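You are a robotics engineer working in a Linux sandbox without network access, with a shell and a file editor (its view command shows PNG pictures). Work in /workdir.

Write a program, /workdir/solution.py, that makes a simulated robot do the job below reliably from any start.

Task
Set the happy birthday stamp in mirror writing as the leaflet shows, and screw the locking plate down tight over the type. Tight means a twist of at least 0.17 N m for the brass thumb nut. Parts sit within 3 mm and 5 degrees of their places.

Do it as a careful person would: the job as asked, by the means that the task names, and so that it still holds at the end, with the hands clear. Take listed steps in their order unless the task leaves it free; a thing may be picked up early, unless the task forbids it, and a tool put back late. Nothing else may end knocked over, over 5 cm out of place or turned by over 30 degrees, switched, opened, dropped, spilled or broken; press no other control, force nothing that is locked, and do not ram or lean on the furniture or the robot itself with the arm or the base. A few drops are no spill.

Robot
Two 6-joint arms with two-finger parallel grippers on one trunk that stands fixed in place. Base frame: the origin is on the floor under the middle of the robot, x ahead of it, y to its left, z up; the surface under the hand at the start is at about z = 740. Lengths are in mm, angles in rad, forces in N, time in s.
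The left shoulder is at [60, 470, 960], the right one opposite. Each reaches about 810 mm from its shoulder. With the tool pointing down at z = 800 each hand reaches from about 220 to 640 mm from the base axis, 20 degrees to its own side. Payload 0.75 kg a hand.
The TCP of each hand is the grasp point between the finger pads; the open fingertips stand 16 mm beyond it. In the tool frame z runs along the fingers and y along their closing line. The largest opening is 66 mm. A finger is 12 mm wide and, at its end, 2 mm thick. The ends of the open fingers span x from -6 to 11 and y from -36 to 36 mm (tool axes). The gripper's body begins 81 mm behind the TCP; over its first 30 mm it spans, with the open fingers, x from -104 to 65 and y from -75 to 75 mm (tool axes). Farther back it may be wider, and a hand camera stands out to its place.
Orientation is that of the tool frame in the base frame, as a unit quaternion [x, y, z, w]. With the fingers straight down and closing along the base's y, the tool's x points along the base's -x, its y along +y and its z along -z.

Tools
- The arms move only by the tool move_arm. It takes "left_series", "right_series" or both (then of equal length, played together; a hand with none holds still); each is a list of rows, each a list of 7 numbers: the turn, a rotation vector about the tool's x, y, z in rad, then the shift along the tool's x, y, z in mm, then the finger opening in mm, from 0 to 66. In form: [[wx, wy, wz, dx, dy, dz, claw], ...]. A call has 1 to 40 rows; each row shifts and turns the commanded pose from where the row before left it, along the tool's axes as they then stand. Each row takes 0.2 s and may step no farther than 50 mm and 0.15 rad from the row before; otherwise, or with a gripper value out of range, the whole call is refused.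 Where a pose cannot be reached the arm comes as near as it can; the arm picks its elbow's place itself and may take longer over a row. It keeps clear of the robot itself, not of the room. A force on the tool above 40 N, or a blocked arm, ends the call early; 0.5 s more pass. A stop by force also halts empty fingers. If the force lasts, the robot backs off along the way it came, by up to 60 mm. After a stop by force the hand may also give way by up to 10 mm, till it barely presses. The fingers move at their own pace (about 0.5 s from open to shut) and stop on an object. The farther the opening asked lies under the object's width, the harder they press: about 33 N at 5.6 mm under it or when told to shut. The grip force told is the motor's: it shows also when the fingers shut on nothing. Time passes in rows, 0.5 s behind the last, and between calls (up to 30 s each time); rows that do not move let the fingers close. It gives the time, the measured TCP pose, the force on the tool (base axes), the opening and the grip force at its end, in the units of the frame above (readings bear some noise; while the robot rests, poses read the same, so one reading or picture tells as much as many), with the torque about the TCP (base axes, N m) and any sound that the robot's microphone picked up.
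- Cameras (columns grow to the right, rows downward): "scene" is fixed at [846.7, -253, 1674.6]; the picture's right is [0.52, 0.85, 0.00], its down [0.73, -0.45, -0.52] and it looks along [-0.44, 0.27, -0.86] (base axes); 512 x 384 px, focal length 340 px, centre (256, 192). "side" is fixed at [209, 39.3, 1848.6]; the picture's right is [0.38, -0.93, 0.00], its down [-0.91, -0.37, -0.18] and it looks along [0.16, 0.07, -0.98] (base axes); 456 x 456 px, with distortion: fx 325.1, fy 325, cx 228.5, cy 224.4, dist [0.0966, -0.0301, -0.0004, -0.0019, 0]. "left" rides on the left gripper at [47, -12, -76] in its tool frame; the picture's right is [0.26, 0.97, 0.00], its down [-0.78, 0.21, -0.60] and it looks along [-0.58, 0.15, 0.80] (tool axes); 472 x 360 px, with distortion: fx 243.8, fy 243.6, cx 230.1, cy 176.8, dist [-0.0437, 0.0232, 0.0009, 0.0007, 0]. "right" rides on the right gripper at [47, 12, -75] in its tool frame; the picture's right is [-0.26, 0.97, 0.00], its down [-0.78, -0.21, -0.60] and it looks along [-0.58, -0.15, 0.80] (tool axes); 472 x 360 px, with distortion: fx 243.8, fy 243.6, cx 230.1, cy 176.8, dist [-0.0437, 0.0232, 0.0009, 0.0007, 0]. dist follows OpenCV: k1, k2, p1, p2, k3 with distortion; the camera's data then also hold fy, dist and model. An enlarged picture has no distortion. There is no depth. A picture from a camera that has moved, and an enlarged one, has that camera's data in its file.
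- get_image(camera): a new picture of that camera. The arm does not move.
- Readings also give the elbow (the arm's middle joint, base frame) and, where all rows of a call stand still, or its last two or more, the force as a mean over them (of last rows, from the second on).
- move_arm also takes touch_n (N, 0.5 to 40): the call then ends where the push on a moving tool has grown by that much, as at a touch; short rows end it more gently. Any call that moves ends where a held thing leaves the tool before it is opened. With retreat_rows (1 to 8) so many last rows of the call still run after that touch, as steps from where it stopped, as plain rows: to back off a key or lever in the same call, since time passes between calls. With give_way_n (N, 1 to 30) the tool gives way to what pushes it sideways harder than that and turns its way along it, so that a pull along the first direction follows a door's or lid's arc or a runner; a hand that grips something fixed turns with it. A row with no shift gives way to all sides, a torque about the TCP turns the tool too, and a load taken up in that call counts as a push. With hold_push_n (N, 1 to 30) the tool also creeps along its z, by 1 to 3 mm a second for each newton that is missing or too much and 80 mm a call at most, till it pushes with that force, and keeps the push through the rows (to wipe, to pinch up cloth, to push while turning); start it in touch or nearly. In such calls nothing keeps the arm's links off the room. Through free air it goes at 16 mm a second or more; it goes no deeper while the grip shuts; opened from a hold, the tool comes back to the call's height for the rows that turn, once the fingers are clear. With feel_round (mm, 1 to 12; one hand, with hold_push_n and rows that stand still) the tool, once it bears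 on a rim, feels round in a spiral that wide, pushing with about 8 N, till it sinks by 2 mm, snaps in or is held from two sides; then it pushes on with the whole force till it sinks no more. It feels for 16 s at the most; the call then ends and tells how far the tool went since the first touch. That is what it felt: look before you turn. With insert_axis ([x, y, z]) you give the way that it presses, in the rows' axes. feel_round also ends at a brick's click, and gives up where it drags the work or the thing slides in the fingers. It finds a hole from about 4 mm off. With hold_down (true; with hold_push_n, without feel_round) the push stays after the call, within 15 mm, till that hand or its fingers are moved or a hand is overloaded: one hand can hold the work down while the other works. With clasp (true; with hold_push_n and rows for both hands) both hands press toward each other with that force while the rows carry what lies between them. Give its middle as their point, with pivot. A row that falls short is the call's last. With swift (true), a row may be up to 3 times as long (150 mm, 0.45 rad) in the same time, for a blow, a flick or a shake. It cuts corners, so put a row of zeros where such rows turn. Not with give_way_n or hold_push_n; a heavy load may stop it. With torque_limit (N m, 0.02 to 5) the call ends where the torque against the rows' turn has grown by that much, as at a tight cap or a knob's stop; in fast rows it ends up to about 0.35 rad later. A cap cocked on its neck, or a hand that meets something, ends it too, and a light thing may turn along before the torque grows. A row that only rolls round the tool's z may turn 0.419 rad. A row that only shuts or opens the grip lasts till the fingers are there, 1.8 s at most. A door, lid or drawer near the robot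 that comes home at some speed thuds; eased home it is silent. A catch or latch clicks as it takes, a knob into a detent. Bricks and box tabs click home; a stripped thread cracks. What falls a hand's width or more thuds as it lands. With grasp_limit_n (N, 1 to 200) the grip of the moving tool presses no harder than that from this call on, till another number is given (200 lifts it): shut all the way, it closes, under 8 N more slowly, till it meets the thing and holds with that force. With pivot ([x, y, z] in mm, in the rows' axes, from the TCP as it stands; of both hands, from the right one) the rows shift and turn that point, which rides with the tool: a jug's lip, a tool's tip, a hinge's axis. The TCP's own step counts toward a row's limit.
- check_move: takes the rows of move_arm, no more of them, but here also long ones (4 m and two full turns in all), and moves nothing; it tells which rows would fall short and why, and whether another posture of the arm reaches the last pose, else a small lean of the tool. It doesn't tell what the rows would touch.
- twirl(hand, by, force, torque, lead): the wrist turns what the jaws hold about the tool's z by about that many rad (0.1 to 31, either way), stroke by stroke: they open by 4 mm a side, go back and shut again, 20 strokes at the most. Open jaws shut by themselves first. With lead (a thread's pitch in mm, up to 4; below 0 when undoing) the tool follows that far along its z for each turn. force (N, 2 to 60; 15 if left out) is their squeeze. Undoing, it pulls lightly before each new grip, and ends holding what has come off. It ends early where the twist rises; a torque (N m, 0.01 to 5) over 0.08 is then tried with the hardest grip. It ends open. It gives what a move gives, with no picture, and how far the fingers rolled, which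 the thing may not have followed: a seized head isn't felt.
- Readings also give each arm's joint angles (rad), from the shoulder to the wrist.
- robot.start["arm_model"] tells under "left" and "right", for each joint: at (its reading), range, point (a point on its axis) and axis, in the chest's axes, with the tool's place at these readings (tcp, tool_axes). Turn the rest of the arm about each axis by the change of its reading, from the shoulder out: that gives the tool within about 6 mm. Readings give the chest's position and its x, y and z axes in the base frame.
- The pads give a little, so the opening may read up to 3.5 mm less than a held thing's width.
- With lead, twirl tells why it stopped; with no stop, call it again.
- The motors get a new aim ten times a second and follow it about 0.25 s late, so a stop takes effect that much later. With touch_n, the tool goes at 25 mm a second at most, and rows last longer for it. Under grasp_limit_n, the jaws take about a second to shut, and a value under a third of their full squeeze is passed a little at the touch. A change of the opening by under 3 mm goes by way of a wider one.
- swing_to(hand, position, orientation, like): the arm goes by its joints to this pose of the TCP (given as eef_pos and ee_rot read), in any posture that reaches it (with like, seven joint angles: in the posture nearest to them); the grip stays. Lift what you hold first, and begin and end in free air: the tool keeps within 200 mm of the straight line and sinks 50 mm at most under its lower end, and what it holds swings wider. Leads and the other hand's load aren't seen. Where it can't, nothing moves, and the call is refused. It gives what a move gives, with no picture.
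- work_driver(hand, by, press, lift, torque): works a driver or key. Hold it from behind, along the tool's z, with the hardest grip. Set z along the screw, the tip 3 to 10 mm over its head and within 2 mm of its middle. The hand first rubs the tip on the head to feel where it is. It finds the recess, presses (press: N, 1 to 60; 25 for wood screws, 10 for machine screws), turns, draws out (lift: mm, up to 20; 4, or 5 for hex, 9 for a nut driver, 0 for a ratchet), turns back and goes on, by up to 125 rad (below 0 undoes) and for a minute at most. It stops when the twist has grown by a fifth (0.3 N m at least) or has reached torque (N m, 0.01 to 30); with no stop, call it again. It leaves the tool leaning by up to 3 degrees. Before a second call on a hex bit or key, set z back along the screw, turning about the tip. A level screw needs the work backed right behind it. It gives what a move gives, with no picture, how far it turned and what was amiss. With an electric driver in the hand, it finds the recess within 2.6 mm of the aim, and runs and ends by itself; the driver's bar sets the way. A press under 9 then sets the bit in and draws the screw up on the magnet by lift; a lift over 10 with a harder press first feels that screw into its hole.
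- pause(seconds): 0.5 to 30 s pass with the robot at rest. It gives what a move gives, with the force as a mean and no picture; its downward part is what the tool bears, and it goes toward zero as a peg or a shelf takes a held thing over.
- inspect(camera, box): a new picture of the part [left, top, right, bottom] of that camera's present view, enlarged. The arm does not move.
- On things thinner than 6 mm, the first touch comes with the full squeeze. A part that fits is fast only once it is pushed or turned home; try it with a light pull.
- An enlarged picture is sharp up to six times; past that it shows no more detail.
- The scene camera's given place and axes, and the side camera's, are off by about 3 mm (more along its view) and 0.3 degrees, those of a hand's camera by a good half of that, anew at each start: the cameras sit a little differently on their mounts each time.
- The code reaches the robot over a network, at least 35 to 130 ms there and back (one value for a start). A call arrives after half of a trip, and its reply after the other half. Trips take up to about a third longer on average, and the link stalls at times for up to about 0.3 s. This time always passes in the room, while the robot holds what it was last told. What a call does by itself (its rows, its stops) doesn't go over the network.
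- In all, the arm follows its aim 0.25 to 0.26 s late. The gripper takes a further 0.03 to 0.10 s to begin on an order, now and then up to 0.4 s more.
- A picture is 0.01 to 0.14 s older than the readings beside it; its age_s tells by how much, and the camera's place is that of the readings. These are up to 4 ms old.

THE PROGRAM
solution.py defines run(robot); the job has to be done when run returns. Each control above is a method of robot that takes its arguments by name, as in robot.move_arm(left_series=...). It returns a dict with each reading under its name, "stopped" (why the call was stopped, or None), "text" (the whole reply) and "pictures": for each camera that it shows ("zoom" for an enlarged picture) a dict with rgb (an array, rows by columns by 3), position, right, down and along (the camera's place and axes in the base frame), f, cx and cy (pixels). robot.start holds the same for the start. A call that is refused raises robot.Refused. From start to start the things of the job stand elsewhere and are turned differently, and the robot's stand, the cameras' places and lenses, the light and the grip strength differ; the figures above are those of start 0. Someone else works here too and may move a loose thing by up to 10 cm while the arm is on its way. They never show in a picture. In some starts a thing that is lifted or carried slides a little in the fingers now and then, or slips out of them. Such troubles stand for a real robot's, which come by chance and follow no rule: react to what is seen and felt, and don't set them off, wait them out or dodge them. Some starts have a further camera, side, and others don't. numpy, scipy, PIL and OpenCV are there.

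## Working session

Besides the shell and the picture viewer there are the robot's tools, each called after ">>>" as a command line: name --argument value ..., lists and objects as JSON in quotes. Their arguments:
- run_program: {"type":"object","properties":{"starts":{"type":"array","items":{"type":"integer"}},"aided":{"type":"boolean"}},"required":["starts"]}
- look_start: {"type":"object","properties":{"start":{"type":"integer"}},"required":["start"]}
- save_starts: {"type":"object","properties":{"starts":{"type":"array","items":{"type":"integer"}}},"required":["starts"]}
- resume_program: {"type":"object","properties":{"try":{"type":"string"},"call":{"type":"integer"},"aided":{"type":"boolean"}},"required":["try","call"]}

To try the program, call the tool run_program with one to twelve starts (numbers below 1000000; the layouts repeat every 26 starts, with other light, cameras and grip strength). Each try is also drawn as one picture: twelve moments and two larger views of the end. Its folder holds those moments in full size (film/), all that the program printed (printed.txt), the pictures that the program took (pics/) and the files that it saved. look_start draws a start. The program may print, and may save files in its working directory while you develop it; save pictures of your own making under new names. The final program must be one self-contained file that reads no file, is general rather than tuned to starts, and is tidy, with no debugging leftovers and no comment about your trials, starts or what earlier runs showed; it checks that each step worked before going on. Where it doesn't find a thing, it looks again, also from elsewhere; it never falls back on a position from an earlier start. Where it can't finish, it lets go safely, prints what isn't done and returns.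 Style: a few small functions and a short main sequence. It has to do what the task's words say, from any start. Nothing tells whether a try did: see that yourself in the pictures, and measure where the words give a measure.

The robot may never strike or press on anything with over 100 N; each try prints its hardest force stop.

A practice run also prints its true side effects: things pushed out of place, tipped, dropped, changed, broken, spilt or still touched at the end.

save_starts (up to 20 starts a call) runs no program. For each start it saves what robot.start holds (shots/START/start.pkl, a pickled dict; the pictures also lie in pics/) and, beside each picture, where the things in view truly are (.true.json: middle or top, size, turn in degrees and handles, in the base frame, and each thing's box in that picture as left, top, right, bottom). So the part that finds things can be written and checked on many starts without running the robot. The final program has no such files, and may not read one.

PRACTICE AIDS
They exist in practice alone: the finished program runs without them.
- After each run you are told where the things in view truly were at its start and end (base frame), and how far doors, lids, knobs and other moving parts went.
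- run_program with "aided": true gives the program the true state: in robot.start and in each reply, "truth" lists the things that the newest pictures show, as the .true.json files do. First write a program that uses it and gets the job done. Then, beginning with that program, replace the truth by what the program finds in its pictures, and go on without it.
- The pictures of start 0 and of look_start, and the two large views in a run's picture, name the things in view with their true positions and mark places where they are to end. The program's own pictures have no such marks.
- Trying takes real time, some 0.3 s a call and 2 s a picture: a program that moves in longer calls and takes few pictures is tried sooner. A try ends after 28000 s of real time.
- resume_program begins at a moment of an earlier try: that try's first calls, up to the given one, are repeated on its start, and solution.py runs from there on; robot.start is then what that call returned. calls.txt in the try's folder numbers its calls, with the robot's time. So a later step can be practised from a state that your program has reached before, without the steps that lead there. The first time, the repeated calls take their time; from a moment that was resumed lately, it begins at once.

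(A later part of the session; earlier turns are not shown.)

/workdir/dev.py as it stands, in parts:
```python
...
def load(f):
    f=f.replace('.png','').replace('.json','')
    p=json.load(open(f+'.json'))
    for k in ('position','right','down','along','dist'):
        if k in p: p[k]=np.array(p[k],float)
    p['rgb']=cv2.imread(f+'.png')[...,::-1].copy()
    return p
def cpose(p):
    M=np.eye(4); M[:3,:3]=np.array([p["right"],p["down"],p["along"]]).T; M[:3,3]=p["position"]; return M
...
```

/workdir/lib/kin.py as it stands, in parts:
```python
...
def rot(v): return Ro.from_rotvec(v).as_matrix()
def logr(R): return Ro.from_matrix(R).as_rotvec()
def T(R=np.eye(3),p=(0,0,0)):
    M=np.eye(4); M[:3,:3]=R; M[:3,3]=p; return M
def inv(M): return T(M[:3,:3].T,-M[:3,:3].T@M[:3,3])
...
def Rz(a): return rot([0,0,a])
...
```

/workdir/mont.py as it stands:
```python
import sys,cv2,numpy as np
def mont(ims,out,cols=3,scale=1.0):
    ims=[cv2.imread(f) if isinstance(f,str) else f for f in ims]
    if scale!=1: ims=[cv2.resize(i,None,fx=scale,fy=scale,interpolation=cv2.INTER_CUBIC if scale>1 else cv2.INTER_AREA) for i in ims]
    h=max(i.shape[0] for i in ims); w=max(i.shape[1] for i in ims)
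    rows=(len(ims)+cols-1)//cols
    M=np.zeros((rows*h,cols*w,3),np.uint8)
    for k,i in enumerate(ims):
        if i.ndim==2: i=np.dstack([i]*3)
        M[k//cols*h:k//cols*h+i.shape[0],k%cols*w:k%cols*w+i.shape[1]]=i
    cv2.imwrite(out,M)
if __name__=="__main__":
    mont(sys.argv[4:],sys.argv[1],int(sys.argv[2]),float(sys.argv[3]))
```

>>> run_program --starts '[0,26,52,78]'

```text
start 0: the program ran to its end; ended at 187 s after 160 calls; force stops 0; side effects: none; picture: runs/008_start0/film.png
truly, at the start (base frame, mm): greeting stamp holder middle [410.0, -15.0, 768.0], turned -90.0 degrees; leaf type middle [345.0, 86.0, 766.0], turned -137.0 degrees; flower type middle [418.0, 324.0, 766.0], turned 56.0 degrees; letter h type middle [508.0, 321.0, 766.0], turned 2.0 degrees; letter a type middle [450.0, 377.0, 757.0], turned 92.0 degrees; letter p type middle [286.0, -76.0, 766.0], turned 42.0 degrees; letter p type middle [339.0, -137.0, 766.0], turned 25.0 degrees; letter y type middle [323.0, -293.0, 766.0], turned -84.0 degrees; flower type middle [400.0, 162.0, 766.0], turned 42.0 degrees; leaf type middle [628.0, 224.0, 755.0], turned -82.0 degrees; letter b type middle [504.0, -262.0, 766.0], turned 144.0 degrees; letter i type middle [481.0, -119.0, 766.0], turned -117.0 degrees; letter r type middle [250.0, 247.0, 757.0], turned 103.0 degrees; letter t type middle [497.0, 137.0, 766.0], turned 172.0 degrees; letter h type middle [281.0, -127.0, 766.0], turned 63.0 degrees; letter d type middle [284.0, 67.0, 766.0], turned 171.0 degrees
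truly, at the end (base frame, mm): greeting stamp holder middle [410.0, -15.0, 768.0], turned -90.0 degrees; leaf type middle [345.0, 86.0, 766.0], turned -137.0 degrees; flower type middle [418.0, 324.0, 766.0], turned 56.0 degrees; letter h type middle [508.0, 321.0, 766.0], turned 2.0 degrees; letter a type middle [450.0, 377.0, 757.0], turned 92.0 degrees; letter p type middle [286.0, -76.0, 766.0], turned 42.0 degrees; letter p type middle [339.0, -137.0, 766.0], turned 25.0 degrees; letter y type middle [323.0, -293.0, 766.0], turned -84.0 degrees; flower type middle [400.0, 162.0, 766.0], turned 42.0 degrees; leaf type middle [628.0, 224.0, 755.0], turned -82.0 degrees; letter b type middle [504.0, -262.0, 766.0], turned 144.0 degrees; letter i type middle [481.0, -119.0, 766.0], turned -117.0 degrees; letter r type middle [250.0, 247.0, 757.0], turned 103.0 degrees; letter t type middle [497.0, 137.0, 766.0], turned 172.0 degrees; letter h type middle [281.0, -127.0, 766.0], turned 63.0 degrees; letter d type middle [284.0, 67.0, 766.0], turned 171.0 degrees

start 26: the program ran to its end; ended at 193 s after 160 calls; force stops 0; side effects: none; picture: runs/008_start26/film.png
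truly, at the start (base frame, mm): greeting stamp holder middle [410.0, -15.0, 768.0], turned -90.0 degrees; leaf type middle [345.0, 86.0, 766.0], turned -137.0 degrees; flower type middle [418.0, 324.0, 766.0], turned 56.0 degrees; letter h type middle [508.0, 321.0, 766.0], turned 2.0 degrees; letter a type middle [450.0, 377.0, 757.0], turned 92.0 degrees; letter p type middle [286.0, -76.0, 766.0], turned 42.0 degrees; letter p type middle [339.0, -137.0, 766.0], turned 25.0 degrees; letter y type middle [323.0, -293.0, 766.0], turned -84.0 degrees; flower type middle [400.0, 162.0, 766.0], turned 42.0 degrees; leaf type middle [628.0, 224.0, 755.0], turned -82.0 degrees; letter b type middle [504.0, -262.0, 766.0], turned 144.0 degrees; letter i type middle [481.0, -119.0, 766.0], turned -117.0 degrees; letter r type middle [250.0, 247.0, 757.0], turned 103.0 degrees; letter t type middle [497.0, 137.0, 766.0], turned 172.0 degrees; letter h type middle [281.0, -127.0, 766.0], turned 63.0 degrees; letter d type middle [284.0, 67.0, 766.0], turned 171.0 degrees
truly, at the end (base frame, mm): greeting stamp holder middle [410.0, -15.0, 768.0], turned -90.0 degrees; leaf type middle [345.0, 86.0, 766.0], turned -137.0 degrees; flower type middle [418.0, 324.0, 766.0], turned 56.0 degrees; letter h type middle [508.0, 321.0, 766.0], turned 2.0 degrees; letter a type middle [450.0, 377.0, 757.0], turned 92.0 degrees; letter p type middle [286.0, -76.0, 766.0], turned 42.0 degrees; letter p type middle [339.0, -137.0, 766.0], turned 25.0 degrees; letter y type middle [323.0, -293.0, 766.0], turned -84.0 degrees; flower type middle [400.0, 162.0, 766.0], turned 42.0 degrees; leaf type middle [628.0, 224.0, 755.0], turned -82.0 degrees; letter b type middle [504.0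, -262.0, 766.0], turned 144.0 degrees; letter i type middle [481.0, -119.0, 766.0], turned -117.0 degrees; letter r type middle [250.0, 247.0, 757.0], turned 103.0 degrees; letter t type middle [497.0, 137.0, 766.0], turned 172.0 degrees; letter h type middle [281.0, -127.0, 766.0], turned 63.0 degrees; letter d type middle [284.0, 67.0, 766.0], turned 171.0 degrees

start 52: the program ran to its end; ended at 194 s after 160 calls; force stops 0; side effects: none; picture: runs/008_start52/film.png
truly, at the start (base frame, mm): greeting stamp holder middle [410.0, -15.0, 768.0], turned -90.0 degrees; leaf type middle [345.0, 86.0, 766.0], turned -137.0 degrees; flower type middle [418.0, 324.0, 766.0], turned 56.0 degrees; letter h type middle [508.0, 321.0, 766.0], turned 2.0 degrees; letter a type middle [450.0, 377.0, 757.0], turned 92.0 degrees; letter p type middle [286.0, -76.0, 766.0], turned 42.0 degrees; letter p type middle [339.0, -137.0, 766.0], turned 25.0 degrees; letter y type middle [323.0, -293.0, 766.0], turned -84.0 degrees; flower type middle [400.0, 162.0, 766.0], turned 42.0 degrees; leaf type middle [628.0, 224.0, 755.0], turned -82.0 degrees; letter b type middle [504.0, -262.0, 766.0], turned 144.0 degrees; letter i type middle [481.0, -119.0, 766.0], turned -117.0 degrees; letter r type middle [250.0, 247.0, 757.0], turned 103.0 degrees; letter t type middle [497.0, 137.0, 766.0], turned 172.0 degrees; letter h type middle [281.0, -127.0, 766.0], turned 63.0 degrees; letter d type middle [284.0, 67.0, 766.0], turned 171.0 degrees
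truly, at the end (base frame, mm): greeting stamp holder middle [410.0, -15.0, 768.0], turned -90.0 degrees; leaf type middle [345.0, 86.0, 766.0], turned -137.0 degrees; flower type middle [418.0, 324.0, 766.0], turned 56.0 degrees; letter h type middle [508.0, 321.0, 766.0], turned 2.0 degrees; letter a type middle [450.0, 377.0, 757.0], turned 92.0 degrees; letter p type middle [286.0, -76.0, 766.0], turned 42.0 degrees; letter p type middle [339.0, -137.0, 766.0], turned 25.0 degrees; letter y type middle [323.0, -293.0, 766.0], turned -84.0 degrees; flower type middle [400.0, 162.0, 766.0], turned 42.0 degrees; leaf type middle [628.0, 224.0, 755.0], turned -82.0 degrees; letter b type middle [504.0, -262.0, 766.0], turned 144.0 degrees; letter i type middle [481.0, -119.0, 766.0], turned -117.0 degrees; letter r type middle [250.0, 247.0, 757.0], turned 103.0 degrees; letter t type middle [497.0, 137.0, 766.0], turned 172.0 degrees; letter h type middle [281.0, -127.0, 766.0], turned 63.0 degrees; letter d type middle [284.0, 67.0, 766.0], turned 171.0 degrees

start 78: the program ran to its end; ended at 183 s after 160 calls; force stops 0; side effects: none; picture: runs/008_start78/film.png
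truly, at the start (base frame, mm): greeting stamp holder middle [410.0, -15.0, 768.0], turned -90.0 degrees; leaf type middle [345.0, 86.0, 766.0], turned -137.0 degrees; flower type middle [418.0, 324.0, 766.0], turned 56.0 degrees; letter h type middle [508.0, 321.0, 766.0], turned 2.0 degrees; letter a type middle [450.0, 377.0, 757.0], turned 92.0 degrees; letter p type middle [286.0, -76.0, 766.0], turned 42.0 degrees; letter p type middle [339.0, -137.0, 766.0], turned 25.0 degrees; letter y type middle [323.0, -293.0, 766.0], turned -84.0 degrees; flower type middle [400.0, 162.0, 766.0], turned 42.0 degrees; leaf type middle [628.0, 224.0, 755.0], turned -82.0 degrees; letter b type middle [504.0, -262.0, 766.0], turned 144.0 degrees; letter i type middle [481.0, -119.0, 766.0], turned -117.0 degrees; letter r type middle [250.0, 247.0, 757.0], turned 103.0 degrees; letter t type middle [497.0, 137.0, 766.0], turned 172.0 degrees; letter h type middle [281.0, -127.0, 766.0], turned 63.0 degrees; letter d type middle [284.0, 67.0, 766.0], turned 171.0 degrees
truly, at the end (base frame, mm): greeting stamp holder middle [410.0, -15.0, 768.0], turned -90.0 degrees; leaf type middle [345.0, 86.0, 766.0], turned -137.0 degrees; flower type middle [418.0, 324.0, 766.0], turned 56.0 degrees; letter h type middle [508.0, 321.0, 766.0], turned 2.0 degrees; letter a type middle [450.0, 377.0, 757.0], turned 92.0 degrees; letter p type middle [286.0, -76.0, 766.0], turned 42.0 degrees; letter p type middle [339.0, -137.0, 766.0], turned 25.0 degrees; letter y type middle [323.0, -293.0, 766.0], turned -84.0 degrees; flower type middle [400.0, 162.0, 766.0], turned 42.0 degrees; leaf type middle [628.0, 224.0, 755.0], turned -82.0 degrees; letter b type middle [504.0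, -262.0, 766.0], turned 144.0 degrees; letter i type middle [481.0, -119.0, 766.0], turned -117.0 degrees; letter r type middle [250.0, 247.0, 757.0], turned 103.0 degrees; letter t type middle [497.0, 137.0, 766.0], turned 172.0 degrees; letter h type middle [281.0, -127.0, 766.0], turned 63.0 degrees; letter d type middle [284.0, 67.0, 766.0], turned 171.0 degrees
```

```bash
cd /workdir; ls runs/008_start0; python3 mont.py v/a.png 6 .6 $(ls runs/008_start52/pics/*zoom.png | head -36)
```

```text
calls.txt
data.pkl
film
film.png
pics
printed.txt
solution.py
```

View /workdir/v/a.png

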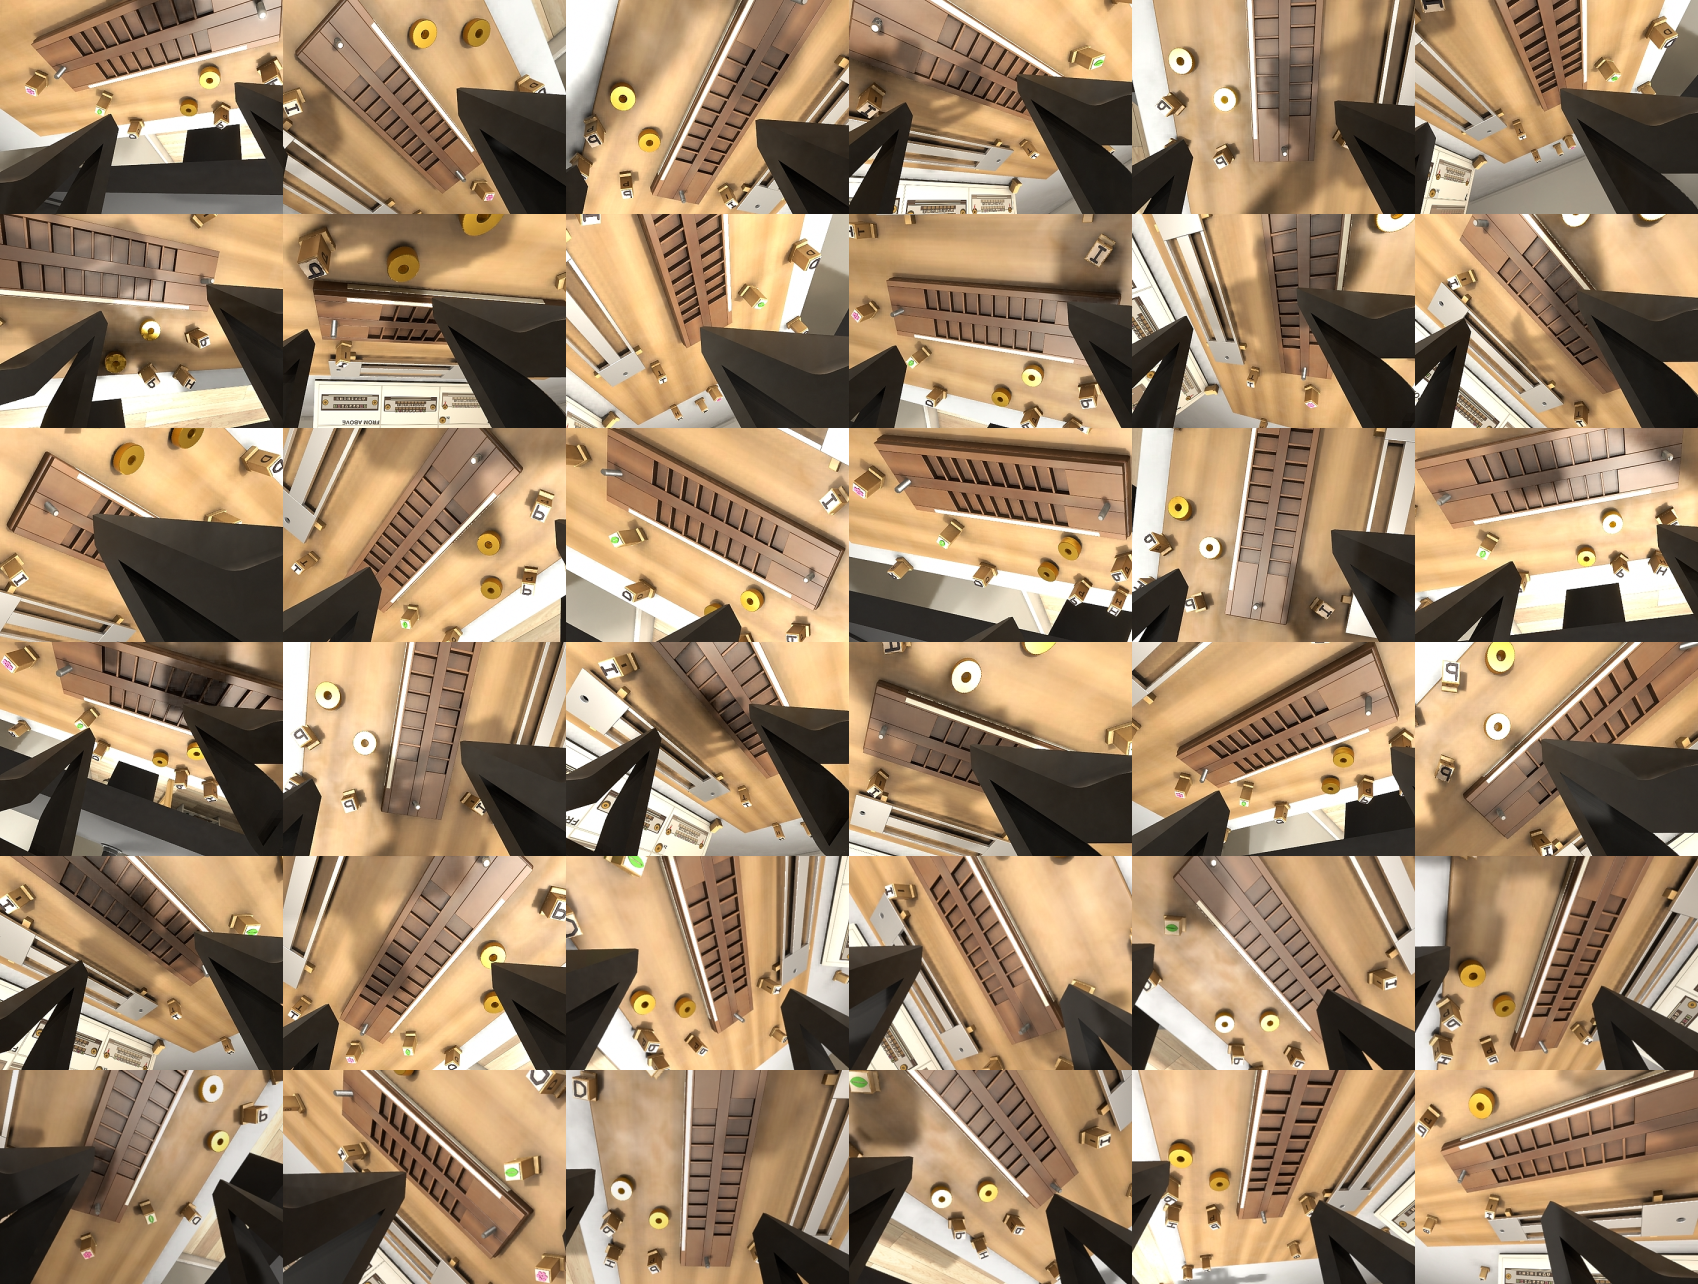

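```bash
cd /workdir; ls runs/005_start0/pics/*.png | tail -5; python3 - <<'E'
from dev import *
from kin import *
f=sorted(glob.glob('runs/005_start0/pics/*right.png'))[1:]
ims=[]
for x in f:
    p=load(x); K=np.array([[p['f'],0,p['cx']],[0,p['fy'],p['cy']],[0,0,1]])
    im=cv2.undistort(p['rgb'][...,::-1].copy(),K,p['dist'])
    im=(255*(im/255.)**.5).astype(np.uint8); ims.append(im)
mont(ims,'v/a.png',2,2)
for s in (0,1,2,3):
  st=pickle.load(open(f'shots/{s}/start.pkl','rb'))
  for h in('left','right'):
    X=inv(T(Ro.from_quat(st[h+"_ee_rot"]).as_matrix(),st[h+"_eef_pos"]))@cpose(st['pictures'][h]); print(h,np.round(X[:3].T.ravel()*[1000,1000,1000,1000,1000,1000,1000,1000,1000,1,1,1],1), st['pictures'][h]['cx'],st['pictures'][h]['cy'],st['pictures'][h]['dist'])
E
```

```text
runs/005_start0/pics/070_right.png
runs/005_start0/pics/071_zoom.png
runs/005_start0/pics/076_right.png
runs/005_start0/pics/078_right.png
runs/005_start0/pics/080_right.png
left [ 255.9  966.7    0.7 -775.9  205.8 -596.5 -576.7  152.   802.7   46.6  -11.2  -76.3] 230.1 176.8 [-0.04  0.02  0.    0.    0.  ]
right [-257.1  966.4   -1.1 -775.8 -207.1 -596.1 -576.2 -152.4  802.9   47.6   12.4  -75.8] 230.1 176.8 [-0.04  0.02  0.    0.    0.  ]
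left [ 257.3  966.4    0.9 -775.4  207.  -596.6 -576.7  152.7  802.5   47.4  -11.2  -75.6] 230.1 176.8 [-0.04  0.02  0.    0.    0.  ]
right [-255.1  966.9   -0.3 -776.3 -205.  -596.2 -576.4 -151.9  802.9   47.4   12.2  -75.4] 230.1 176.8 [-0.04  0.02  0.    0.    0.  ]
left [ 255.7  966.7   -0.7 -776.   204.9 -596.4 -576.5  153.2  802.6   46.1  -11.9  -75.9] 230.1 176.8 [-0.04  0.02  0.    0.    0.  ]
right [-256.2  966.6    1.6 -776.3 -204.7 -596.2 -576.  -154.   802.9   46.9   12.9  -75.4] 230.1 176.8 [-0.04  0.02  0.    0.    0.  ]
left [ 256.5  966.5    0.9 -774.9  206.1 -597.5 -577.6  152.6  801.9   47.3  -11.2  -76. ] 230.1 176.8 [-0.04  0.02  0.    0.    0.  ]
right [-255.1  966.9   -0.1 -776.6 -205.  -595.7 -576.  -151.9  803.3   47.2   12.1  -75.6] 230.1 176.8 [-0.04  0.02  0.    0.    0.  ]
```

View /workdir/v/a.png

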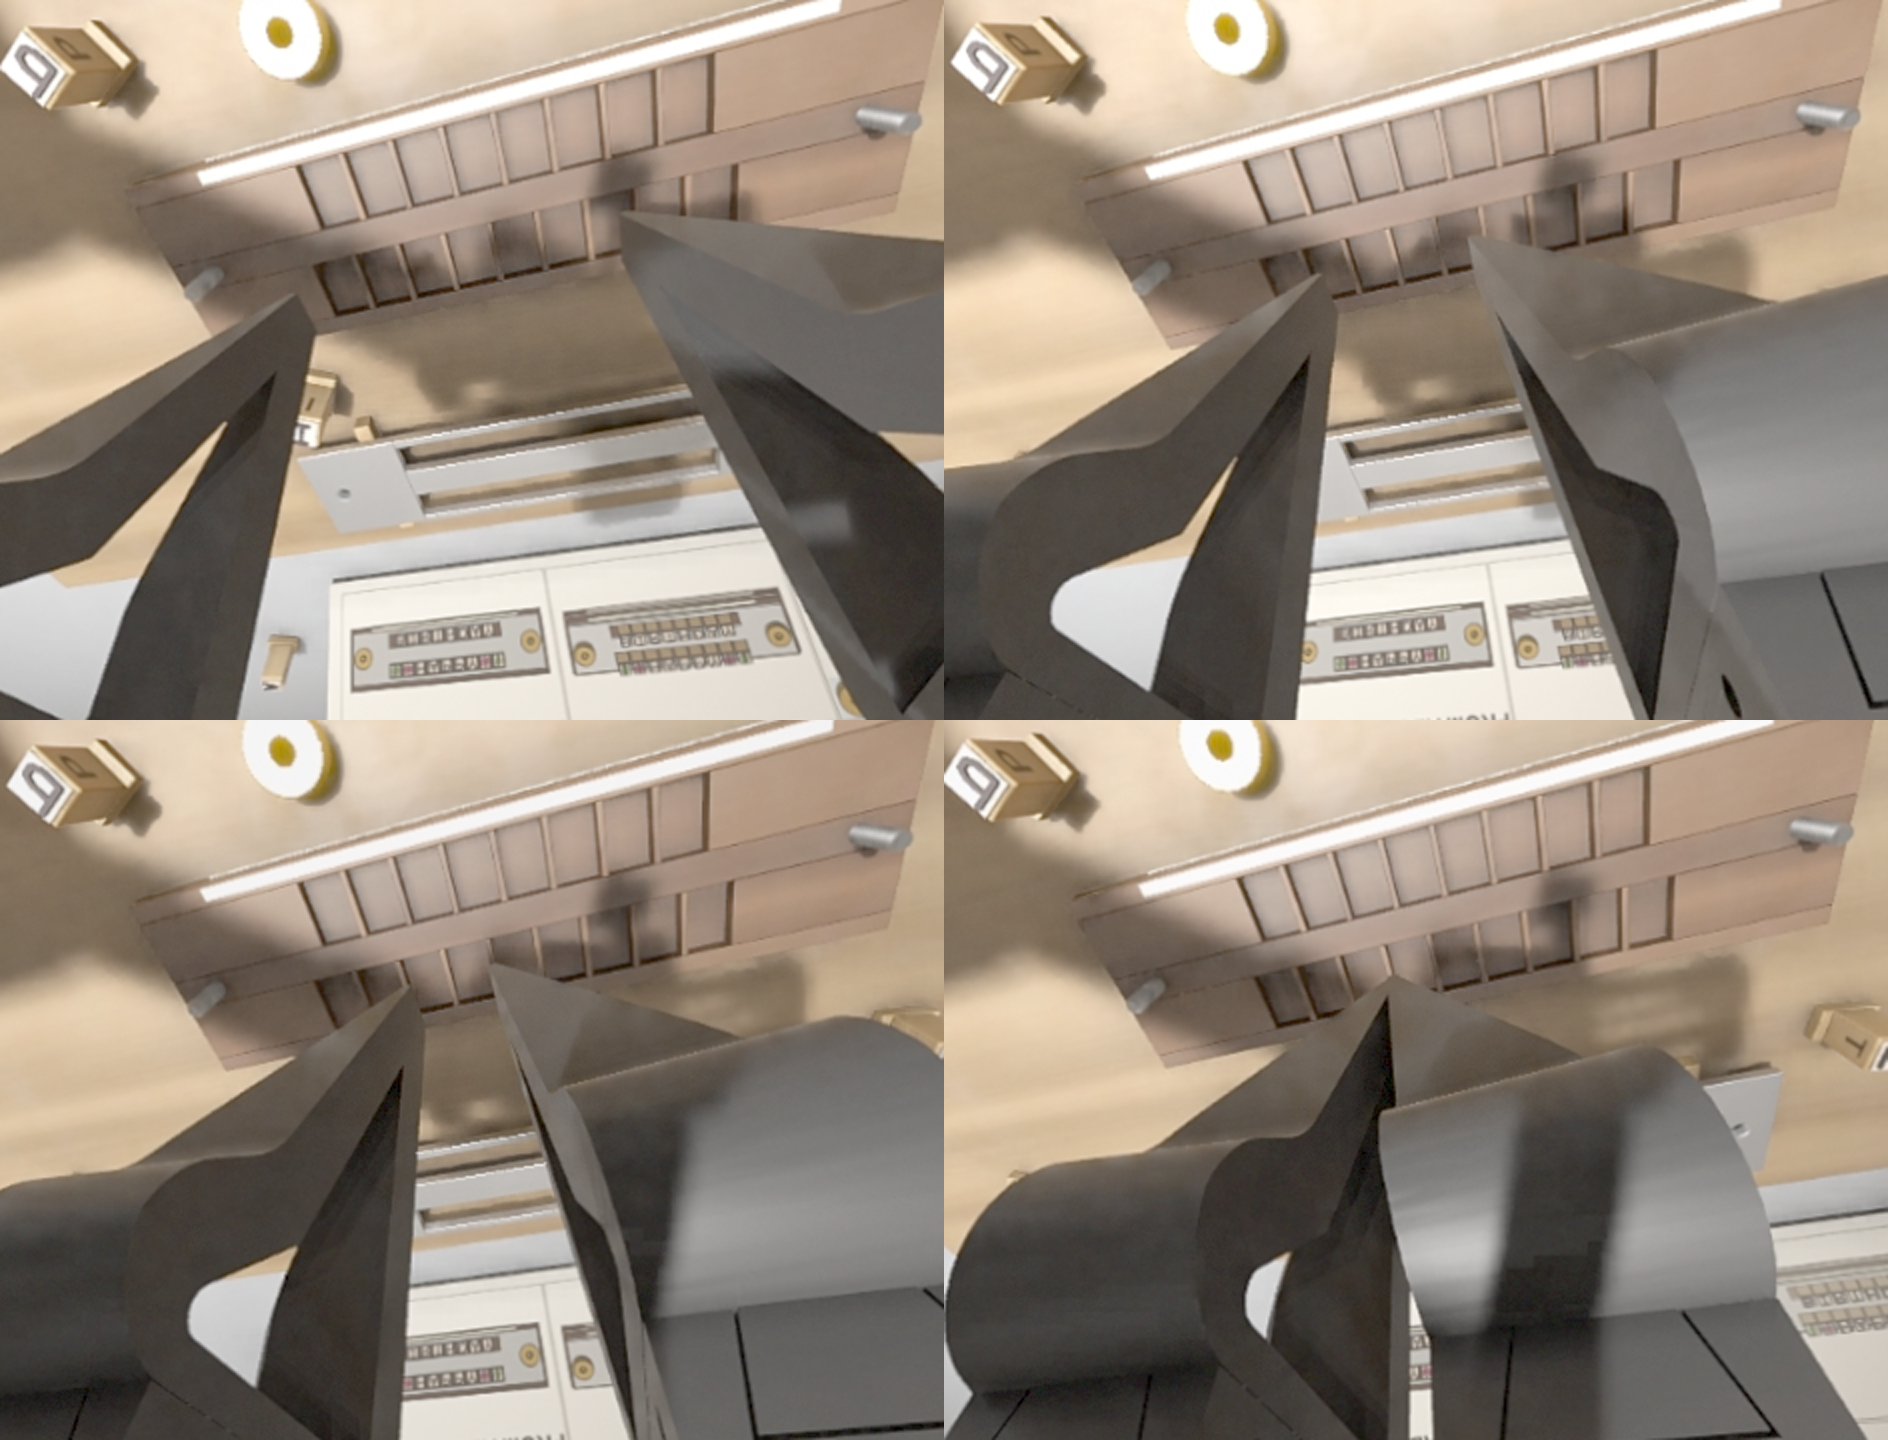

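```bash
cd /workdir; python3 - <<'E'
from dev import *
from kin import *
R=Ro.from_matrix(np.array([[-256,966.7,0],[-776,-205.5,-596.1],[-576.2,-152.6,802.9]]).T/1000).as_matrix(); c=np.array([47.2,12.3,-75.6])
def ray(u,v): return R@[(u/2-.25-230.1)/243.8,(v/2-.25-176.8)/243.6,1]
def bp(u,v,y): d=ray(u,v); return c+d*(y-c[1])/d[1]
print('open R',[bp(*p,33) for p in[(621,211),(622,259),(865,690),(848,312),(943,290)]])
print('open L',[bp(*p,-33) for p in[(298,294),(315,331),(238,718),(75,470),(0,483),(276,374)]])
print('30 L',[bp(u-944,v,-15) for u,v in[(1323,274),(1337,314),(1292,718),(1150,447),(1070,456),(1000,500),(980,580),(1000,660)]])
print('16 L',[bp(u,v-720,-8) for u,v in[(414,985),(424,1030),(412,1438),(275,1157),(200,1165),(140,1220),(125,1290)]])
print('0 R',[bp(u-944,v-720,0) for u,v in[(1395,976),(1380,1112),(1422,1330),(1433,1438)]])
# outer silhouette planes
def tri(a,b,ga,gb,s):
    A=np.c_[ray(*a),-ray(*b)]; t=np.linalg.lstsq(A,[0,s*(ga-gb)/2,0],rcond=None)[0]; return c+ray(*a)*t[0]-[0,s*ga/2,0]
print('bump outer R',tri((858,1017-720),(1652-944,1047-720),16,0,1))
print('bump inner R',tri((563,1088-720),(1380-944,1112-720),16,0,1))
print('tip outer L',tri((292,294),(1316-944,274),66,30,-1))
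for y in (33,):
  for p in [(943,241)]: print([bp(*p,y+k) for k in (10,15,20,25,30)])
for p in [(0,453)]: print([bp(*p,-33-k) for k in (10,15,20,25,30)])
for p in [(1590-944,1060-720)]: print([bp(*p,k) for k in (10,15,20,25,30)])
for p in [(1160-944,1152-720)]: print([bp(*p,-k) for k in (10,15,20,25,30)])
E
```

```text
open R [array([ 7.51, 33.  , 14.15]), array([-3.67, 33.  , 16.2 ]), array([ -6.82,  33.  , -59.61]), array([ 23.9 ,  33.  , -47.66]), array([ 29.07,  33.  , -53.64])]
open L [array([  7.41, -33.  ,  12.66]), array([ -1.38, -33.  ,  11.61]), array([-15.76, -33.  , -53.93]), array([ 21.02, -33.  , -44.6 ]), array([ 25.38, -33.  , -49.51]), array([  3.29, -33.  ,  -8.7 ])]
30 L [array([  7.75, -15.  ,  11.99]), array([ -1.03, -15.  ,  10.57]), array([ -9.34, -15.  , -57.16]), array([ 24.06, -15.  , -48.6 ]), array([ 29.31, -15.  , -54.05]), array([ 31.19, -15.  , -58.83]), array([ 29.34, -15.  , -62.41]), array([ 25.77, -15.  , -64.81])]
16 L [array([ 7.13, -8.  , 13.57]), array([-0.59, -8.  ,  8.52]), array([ -9.79,  -8.  , -57.57]), array([ 24.89,  -8.  , -49.98]), array([ 30.44,  -8.  , -55.76]), array([ 31.91,  -8.  , -60.69]), array([ 30.59,  -8.  , -63.57])]
0 R [array([ 8.08,  0.  , 11.42]), array([ 11.94,   0.  , -32.83]), array([ -6.78,  -0.  , -48.98]), array([-10.4 ,   0.  , -58.01])]
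bump outer R [ 28.34  22.22 -51.88]
bump inner R [ 27.95   5.61 -52.4 ]
tip outer L [ 6.87 -2.2  14.57]
[array([ 23.78,  43.  , -41.65]), array([ 19.97,  48.  , -36.13]), array([ 16.16,  53.  , -30.6 ]), array([ 12.34,  58.  , -25.07]), array([  8.53,  63.  , -19.54])]
[array([ 22.64, -43.  , -41.56]), array([ 20.42, -48.  , -38.48]), array([ 18.2, -53. , -35.4]), array([ 15.98, -58.  , -32.32]), array([ 13.76, -63.  , -29.25])]
[array([ 53.99,  10.  , -84.15]), array([ 39.23,  15.  , -65.57]), array([ 24.48,  20.  , -46.99]), array([  9.73,  25.  , -28.41]), array([-5.02, 30.  , -9.82])]
[array([ 28.18, -10.  , -52.07]), array([ 23.92, -15.  , -46.79]), array([ 19.65, -20.  , -41.52]), array([ 15.39, -25.  , -36.24]), array([ 11.13, -30.  , -30.97])]
```

```bash
cd /workdir; cat > lib/vis.py <<'E'
import cv2, itertools
from kin import *
def apply(M,P): return np.asarray(P,float)@M[:3,:3].T+M[:3,3]
def twist(x): return T(rot(x[3:]),x[:3])
def untwist(M): return np.r_[M[:3,3],logr(M[:3,:3])]
TONES=np.array([[.33,.34,.33],[1,-1,0],[.35,.35,-.7]],"f4")
FINGER=[[(x,y,z) for x,z,t in part for y in(0,t)] for part in
        ([(-5,17,3),(9,15,3),(26,-47,21),(-14,-60,21)],[(22,-45,21),(30,-52,23),(34,-60,23),(30,-68,23),(-14,-68,23),(-14,-50,21)])]
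class View:
    def __init__(s,pic,pose,mount=None,gap=66):
        s.rgb=pic["rgb"]; s.f=pic["f"]; s.c=np.array([pic["cx"],pic["cy"]]); s.pose=pose
        s.tone=np.log(cv2.GaussianBlur(s.rgb.astype("f4"),(0,0),.7)+12)@TONES.T
        s.gx,s.gy=(cv2.Sobel(s.tone,-1,*d,scale=1/8) for d in((1,0),(0,1)))
        s.open=np.zeros(s.rgb.shape[:2],"u1"); s.open[3:-3,3:-3]=1
        if mount is not None:
            for side in(1,-1):
                for part in FINGER:
                    P=(np.array(part)+[0,gap/2-.5,0])*[1,side,1]
                    s.hide(apply(inv(mount),P))
    def pix(s,V): return s.c+s.f*V[...,:2]/np.maximum(V[...,2:],1)
    def hide(s,V): cv2.fillConvexPoly(s.open,cv2.convexHull(s.pix(V).astype("i4")),0)
    def at(s,im,u,inter=cv2.INTER_LINEAR):
        sh=u.shape[:-1]; o=cv2.remap(im,u.reshape(sh[0],-1,2).astype("f4"),None,inter)
        return o.reshape(sh+im.shape[2:])
    def field(s,blur,shrink=1):
        a=(s.gx**2-s.gy**2).sum(2); b=2*(s.gx*s.gy).sum(2); m=np.hypot(a,b)**.5; ang=np.arctan2(b,a)/2
        grid=np.dstack(np.meshgrid(np.arange(m.shape[1]),np.arange(m.shape[0]))); d=np.dstack([np.cos(ang),np.sin(ang)])
        ridge=(m>=s.at(m,grid+d))&(m>=s.at(m,grid-d))
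        e=ridge*s.open*m**2/(m**2+.02**2)
        F=np.array([cv2.GaussianBlur(cv2.dilate((e*np.maximum(np.cos(2*(ang-k*np.pi/12)),0)**3).astype("f4"),np.ones((2*int(blur/1.5)+1,)*2)),(0,0),blur/2) for k in range(12)])
        return F-F.mean(0)
class Shape:
    def __init__(s,lines,boxes,step):
        P=[];D=[];I=[]
        for i,(a,b) in enumerate(np.array(lines,float)):
            L=np.linalg.norm(b-a); n=max(1,int(round(L/step)))
            P+=list(a+np.outer((np.arange(n)+.5)/n,b-a)); D+=[(b-a)/L]*n; I+=[i]*n
        s.P,s.D,s.I=np.array(P),np.array(D),np.array(I); s.boxes=np.array(boxes,float)
    def seen(s,view,pose):
        M=inv(view.pose)@pose; eye=inv(M)[:3,3]
        d=eye-s.P; d=d/np.linalg.norm(d,axis=1)[:,None]+1e-9
        t=((s.boxes+[[.12],[-.12]])[:,:,None]-s.P)/d
        hid=(t.max(1).min(-1)>np.maximum(t.min(1).max(-1),0)).any(0)
        V=apply(M,s.P); u=view.pix(V); tg=view.pix(V+.1*s.D@M[:3,:3].T)-u
        L=np.linalg.norm(tg,axis=1); k=np.flatnonzero(~hid&(V[:,2]>20)&(L>.025*view.f/V[:,2]))
        return k,u[k],tg[k]/L[k,None],V[k],M
def edges(view,u,tg,r):
    n=tg[:,::-1]*[-1,1]; o=np.arange(-r-1,r+1.01,.5)
    g=u[:,None,None]+n[:,None,None]*o[:,None,None]+tg[:,None,None]*np.array([-2,0,2.])[:,None]
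    gx,gy=view.at(view.gx,g).mean(2),view.at(view.gy,g).mean(2)
    nx,ny=n[:,0,None,None],n[:,1,None,None]
    m=np.linalg.norm(gx*nx+gy*ny,axis=2); side=np.linalg.norm(gx*ny-gy*nx,axis=2)
    c=m[:,1:-1]; peak=(c>=m[:,:-2])&(c>m[:,2:])
    q=np.maximum(c-2*side[:,1:-1],0); q=peak*q/(q+.02)*view.at(view.open,g[:,1:-1,1],cv2.INTER_NEAREST)
    j=np.argmax(q*np.exp(-.5*(o[1:-1]/(.6*r))**2),1); i=np.arange(len(u))
    a,b,c=m[i,j],m[i,j+1],m[i,j+2]
    return n,o[j+1]+np.clip(.25*(a-c)/np.minimum(a-2*b+c,-1e-6),-.5,.5),q[i,j]
def measure(shape,view,pose,r):
    k,u,tg,V,M=shape.seen(view,pose)
    if len(k): 
        ok=view.at(view.open,u[:,None],cv2.INTER_NEAREST)[:,0]>0
        k,u,tg,V=k[ok],u[ok],tg[ok],V[ok]
    if not len(k): return np.zeros((0,6)),np.zeros(0),np.zeros(0),k
    n,d,q=edges(view,u,tg,r)
    g=(view.f/V[:,2:])*np.c_[n,-(n*V[:,:2]).sum(1)/V[:,2]]@M[:3,:3]
    return np.c_[g,np.cross(shape.P[k],g)],d,q,k
def fit(shape,views,pose,sigma=(20,20,20,.2,.2,.2),radii=(6,4,3,2,2,2)):
    start=pose; W=np.diag(1/np.array(sigma,float)**2) if np.ndim(sigma)==1 else sigma
    for r in radii:
        Jm,d,q,_=map(np.concatenate,zip(*[measure(shape,v,pose,r) for v in views]))
        off=untwist(inv(start)@pose); x=np.zeros(6)
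        for _ in range(3):
            w=q/(1+((d-Jm@x)/(.35*r))**2)
            H=(Jm.T*w)@Jm/r**2*2
            x=np.linalg.solve(H+W,(Jm.T*w)@d/r**2*2-W@off)
        pose=pose@twist(x)
    e=d-Jm@x
    return pose,(q*np.exp(-.5*(e/.8)**2)).sum()/max(len(q),20),H,len(q)
def search(shape,view,poses,reach,blur,keep=1,stride=1):
    """reach in px"""
    F=view.field(blur); pad=reach+1
    F=np.pad(F,((0,0),(2*pad,2*pad),(2*pad,2*pad)))
    Wn=np.lib.stride_tricks.sliding_window_view(F,(2*reach+1,)*2,axis=(1,2))[...,::stride,::stride]
    size=np.array(view.open.shape[::-1]); out=[]
    for pose in poses:
        k,u,tg,V,M=shape.seen(view,pose)
        ok=((u>-reach)&(u<size+reach)).all(1); u,tg,V=u[ok],tg[ok],V[ok]
        if len(u)<10: continue
        o=np.round((np.arctan2(tg[:,1],tg[:,0])+np.pi/2)*12/np.pi).astype(int)%12; ui=np.round(u).astype(int)+2*pad-reach
        S=Wn[o,ui[:,1],ui[:,0]].sum(0)/len(k)
        for _ in range(keep):
            j,i=np.unravel_index(S.argmax(),S.shape); sh=np.array([i,j])*stride-reach
            mid=V.mean(0); to=np.r_[(view.pix(mid)+sh-view.c)/view.f,1]*mid[2]
            out.append((S[j,i],T(np.eye(3),view.pose[:3,:3]@(to-mid))@pose))
            m=int(np.ceil(2*blur/stride)); S[max(j-m,0):j+m+1,max(i-m,0):i+m+1]=-1
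    out.sort(key=lambda a:-a[0]); return out
def box_lines(lo,hi):
    c=np.array(list(itertools.product(*zip(lo,hi))),float)
    return [(c[i],c[i|b]) for i in range(8) for b in(1,2,4) if not i&b]
def rect(x0,x1,y0,y1,z): 
    c=[(x0,y0,z),(x1,y0,z),(x1,y1,z),(x0,y1,z)]; return list(zip(c,c[1:]+c[:1]))
def draw(view,shape,pose,im=None,s=2,col=(0,255,0)):
    if im is None: 
        im=cv2.resize((255*(view.rgb[...,::-1]/255.)**.7*(.6+.4*view.open[...,None])).astype("u1"),None,fx=s,fy=s,interpolation=cv2.INTER_CUBIC)
    for u in shape.seen(view,pose)[1]: cv2.circle(im,tuple(int(x) for x in np.round(((u+.5)*s-.5)*8)),8,col,-1,cv2.LINE_AA,3)
    return im
E
cat > an3.py <<'E'
from dev import *
from vis import *
def holder(p):
    pitch,pw,y0,y1,L,Wd,top,sx,s0,s1,sz=p
    lines=rect(-L,L,-Wd,Wd,top)[1:]+rect(-sx,sx,-s0,-s1,top+sz)
    for n,sg in((9,1),(8,-1)):
        for i in range(n):
            x=(i-(n-1)/2)*pitch
            lines+=[((x+d,sg*y0,top),(x+d,sg*y1,top)) for d in(-pw/2,pw/2)]
        lines+=[((-L,sg*y,top),(L,sg*y,top)) for y in(y0,y1)]
    return lines
p0=np.array([16.8,15,5.5,28.5,128,35,18,100,30.5,35,.3])
H=T(Rz(-np.pi/2),[410,-15,749])
if __name__=="__main__":
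  S=Shape(holder(p0),[[(-128,-35,0),(128,35,17.9)]],5)
  for s in (0,26,52,78):
    D=pickle.load(open(f'runs/008_start{s}/data.pkl','rb')); res=[]; ims=[]
    for h,G,r,pic in D:
        tp=T(Ro.from_quat(r[h+"_ee_rot"]).as_matrix(),r[h+"_eef_pos"]); C=cpose(pic)
        v=View(pic,C,inv(tp)@C)
        c=H[:3,3]; ax=(c-C[:3,3]); ax/=np.linalg.norm(ax)
        hy=[T(np.eye(3),c+ax*k)@T(rot(np.radians([a,b,y])))@T(H[:3,:3]) for y in np.arange(-8,8.1,1.6) for k in(-14,-7,0,7,14) for a,b in((0,0),)]
        t=time.time()
        cand=search(S,v,hy,60,3,stride=2,keep=2)
        f=max((fit(S,[v],q) for _,q in cand[:8]),key=lambda f:f[1])
        cand=search(S,v,[f[0]],40,1.5,keep=5)
        f=max([f]+[fit(S,[v],q) for _,q in cand[:8]],key=lambda f:f[1])
        res.append(f); 
        im=draw(v,S,f[0],s=1); cv2.putText(im,'%.2f'%f[1],(5,20),0,.7,(0,0,255),2); ims.append(im)
    print(s,np.array([f[1] for f in res]),time.time()-t)
    pickle.dump(res,open(f'runs/008_start{s}/fit.pkl','wb'))
    mont(ims[:30],f'v/h{s}.png',6,.66)
E
time python3 an3.py
```

```text
0 [0.63 0.66 0.65 0.7  0.63 0.71 0.66 0.66 0.73 0.66 0.64 0.67 0.77 0.66 0.65 0.65 0.69 0.63 0.63 0.66 0.67 0.71 0.65 0.64 0.69 0.61 0.6  0.6  0.63 0.7  0.6  0.61 0.6  0.56 0.66 0.66 0.6  0.6  0.61
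 0.63 0.61 0.65 0.64 0.57 0.62 0.59 0.59 0.6  0.62 0.69 0.65 0.65] 1.384225845336914
26 [0.63 0.64 0.65 0.7  0.61 0.71 0.7  0.66 0.7  0.67 0.66 0.69 0.74 0.66 0.65 0.66 0.68 0.67 0.66 0.69 0.67 0.7  0.65 0.66 0.71 0.62 0.65 0.69 0.68 0.71 0.65 0.66 0.63 0.62 0.7  0.72 0.66 0.67 0.65
 0.66 0.65 0.71 0.69 0.67 0.69 0.64 0.63 0.63 0.61 0.71 0.67 0.66] 1.3806631565093994
52 [0.64 0.63 0.68 0.72 0.69 0.71 0.7  0.67 0.7  0.66 0.69 0.71 0.77 0.67 0.66 0.68 0.68 0.65 0.67 0.7  0.67 0.74 0.67 0.68 0.72 0.62 0.63 0.65 0.69 0.64 0.61 0.58 0.7  0.69 0.64 0.65 0.63 0.62 0.62
 0.66 0.66 0.64 0.65 0.62 0.61 0.59 0.61 0.69 0.66 0.65 0.62 0.66] 0.9971902370452881
78 [0.6  0.6  0.61 0.63 0.56 0.62 0.63 0.56 0.61 0.65 0.62 0.62 0.65 0.61 0.61 0.59 0.65 0.61 0.58 0.61 0.65 0.62 0.58 0.56 0.62 0.61 0.65 0.64 0.67 0.7  0.66 0.62 0.61 0.67 0.68 0.65 0.66 0.65 0.65
 0.64 0.65 0.68 0.66 0.67 0.62 0.62 0.62 0.61 0.7  0.66 0.65 0.62] 1.0464653968811035
real	4m46.664s
user	4m39.499s
sys	0m2.882s
```

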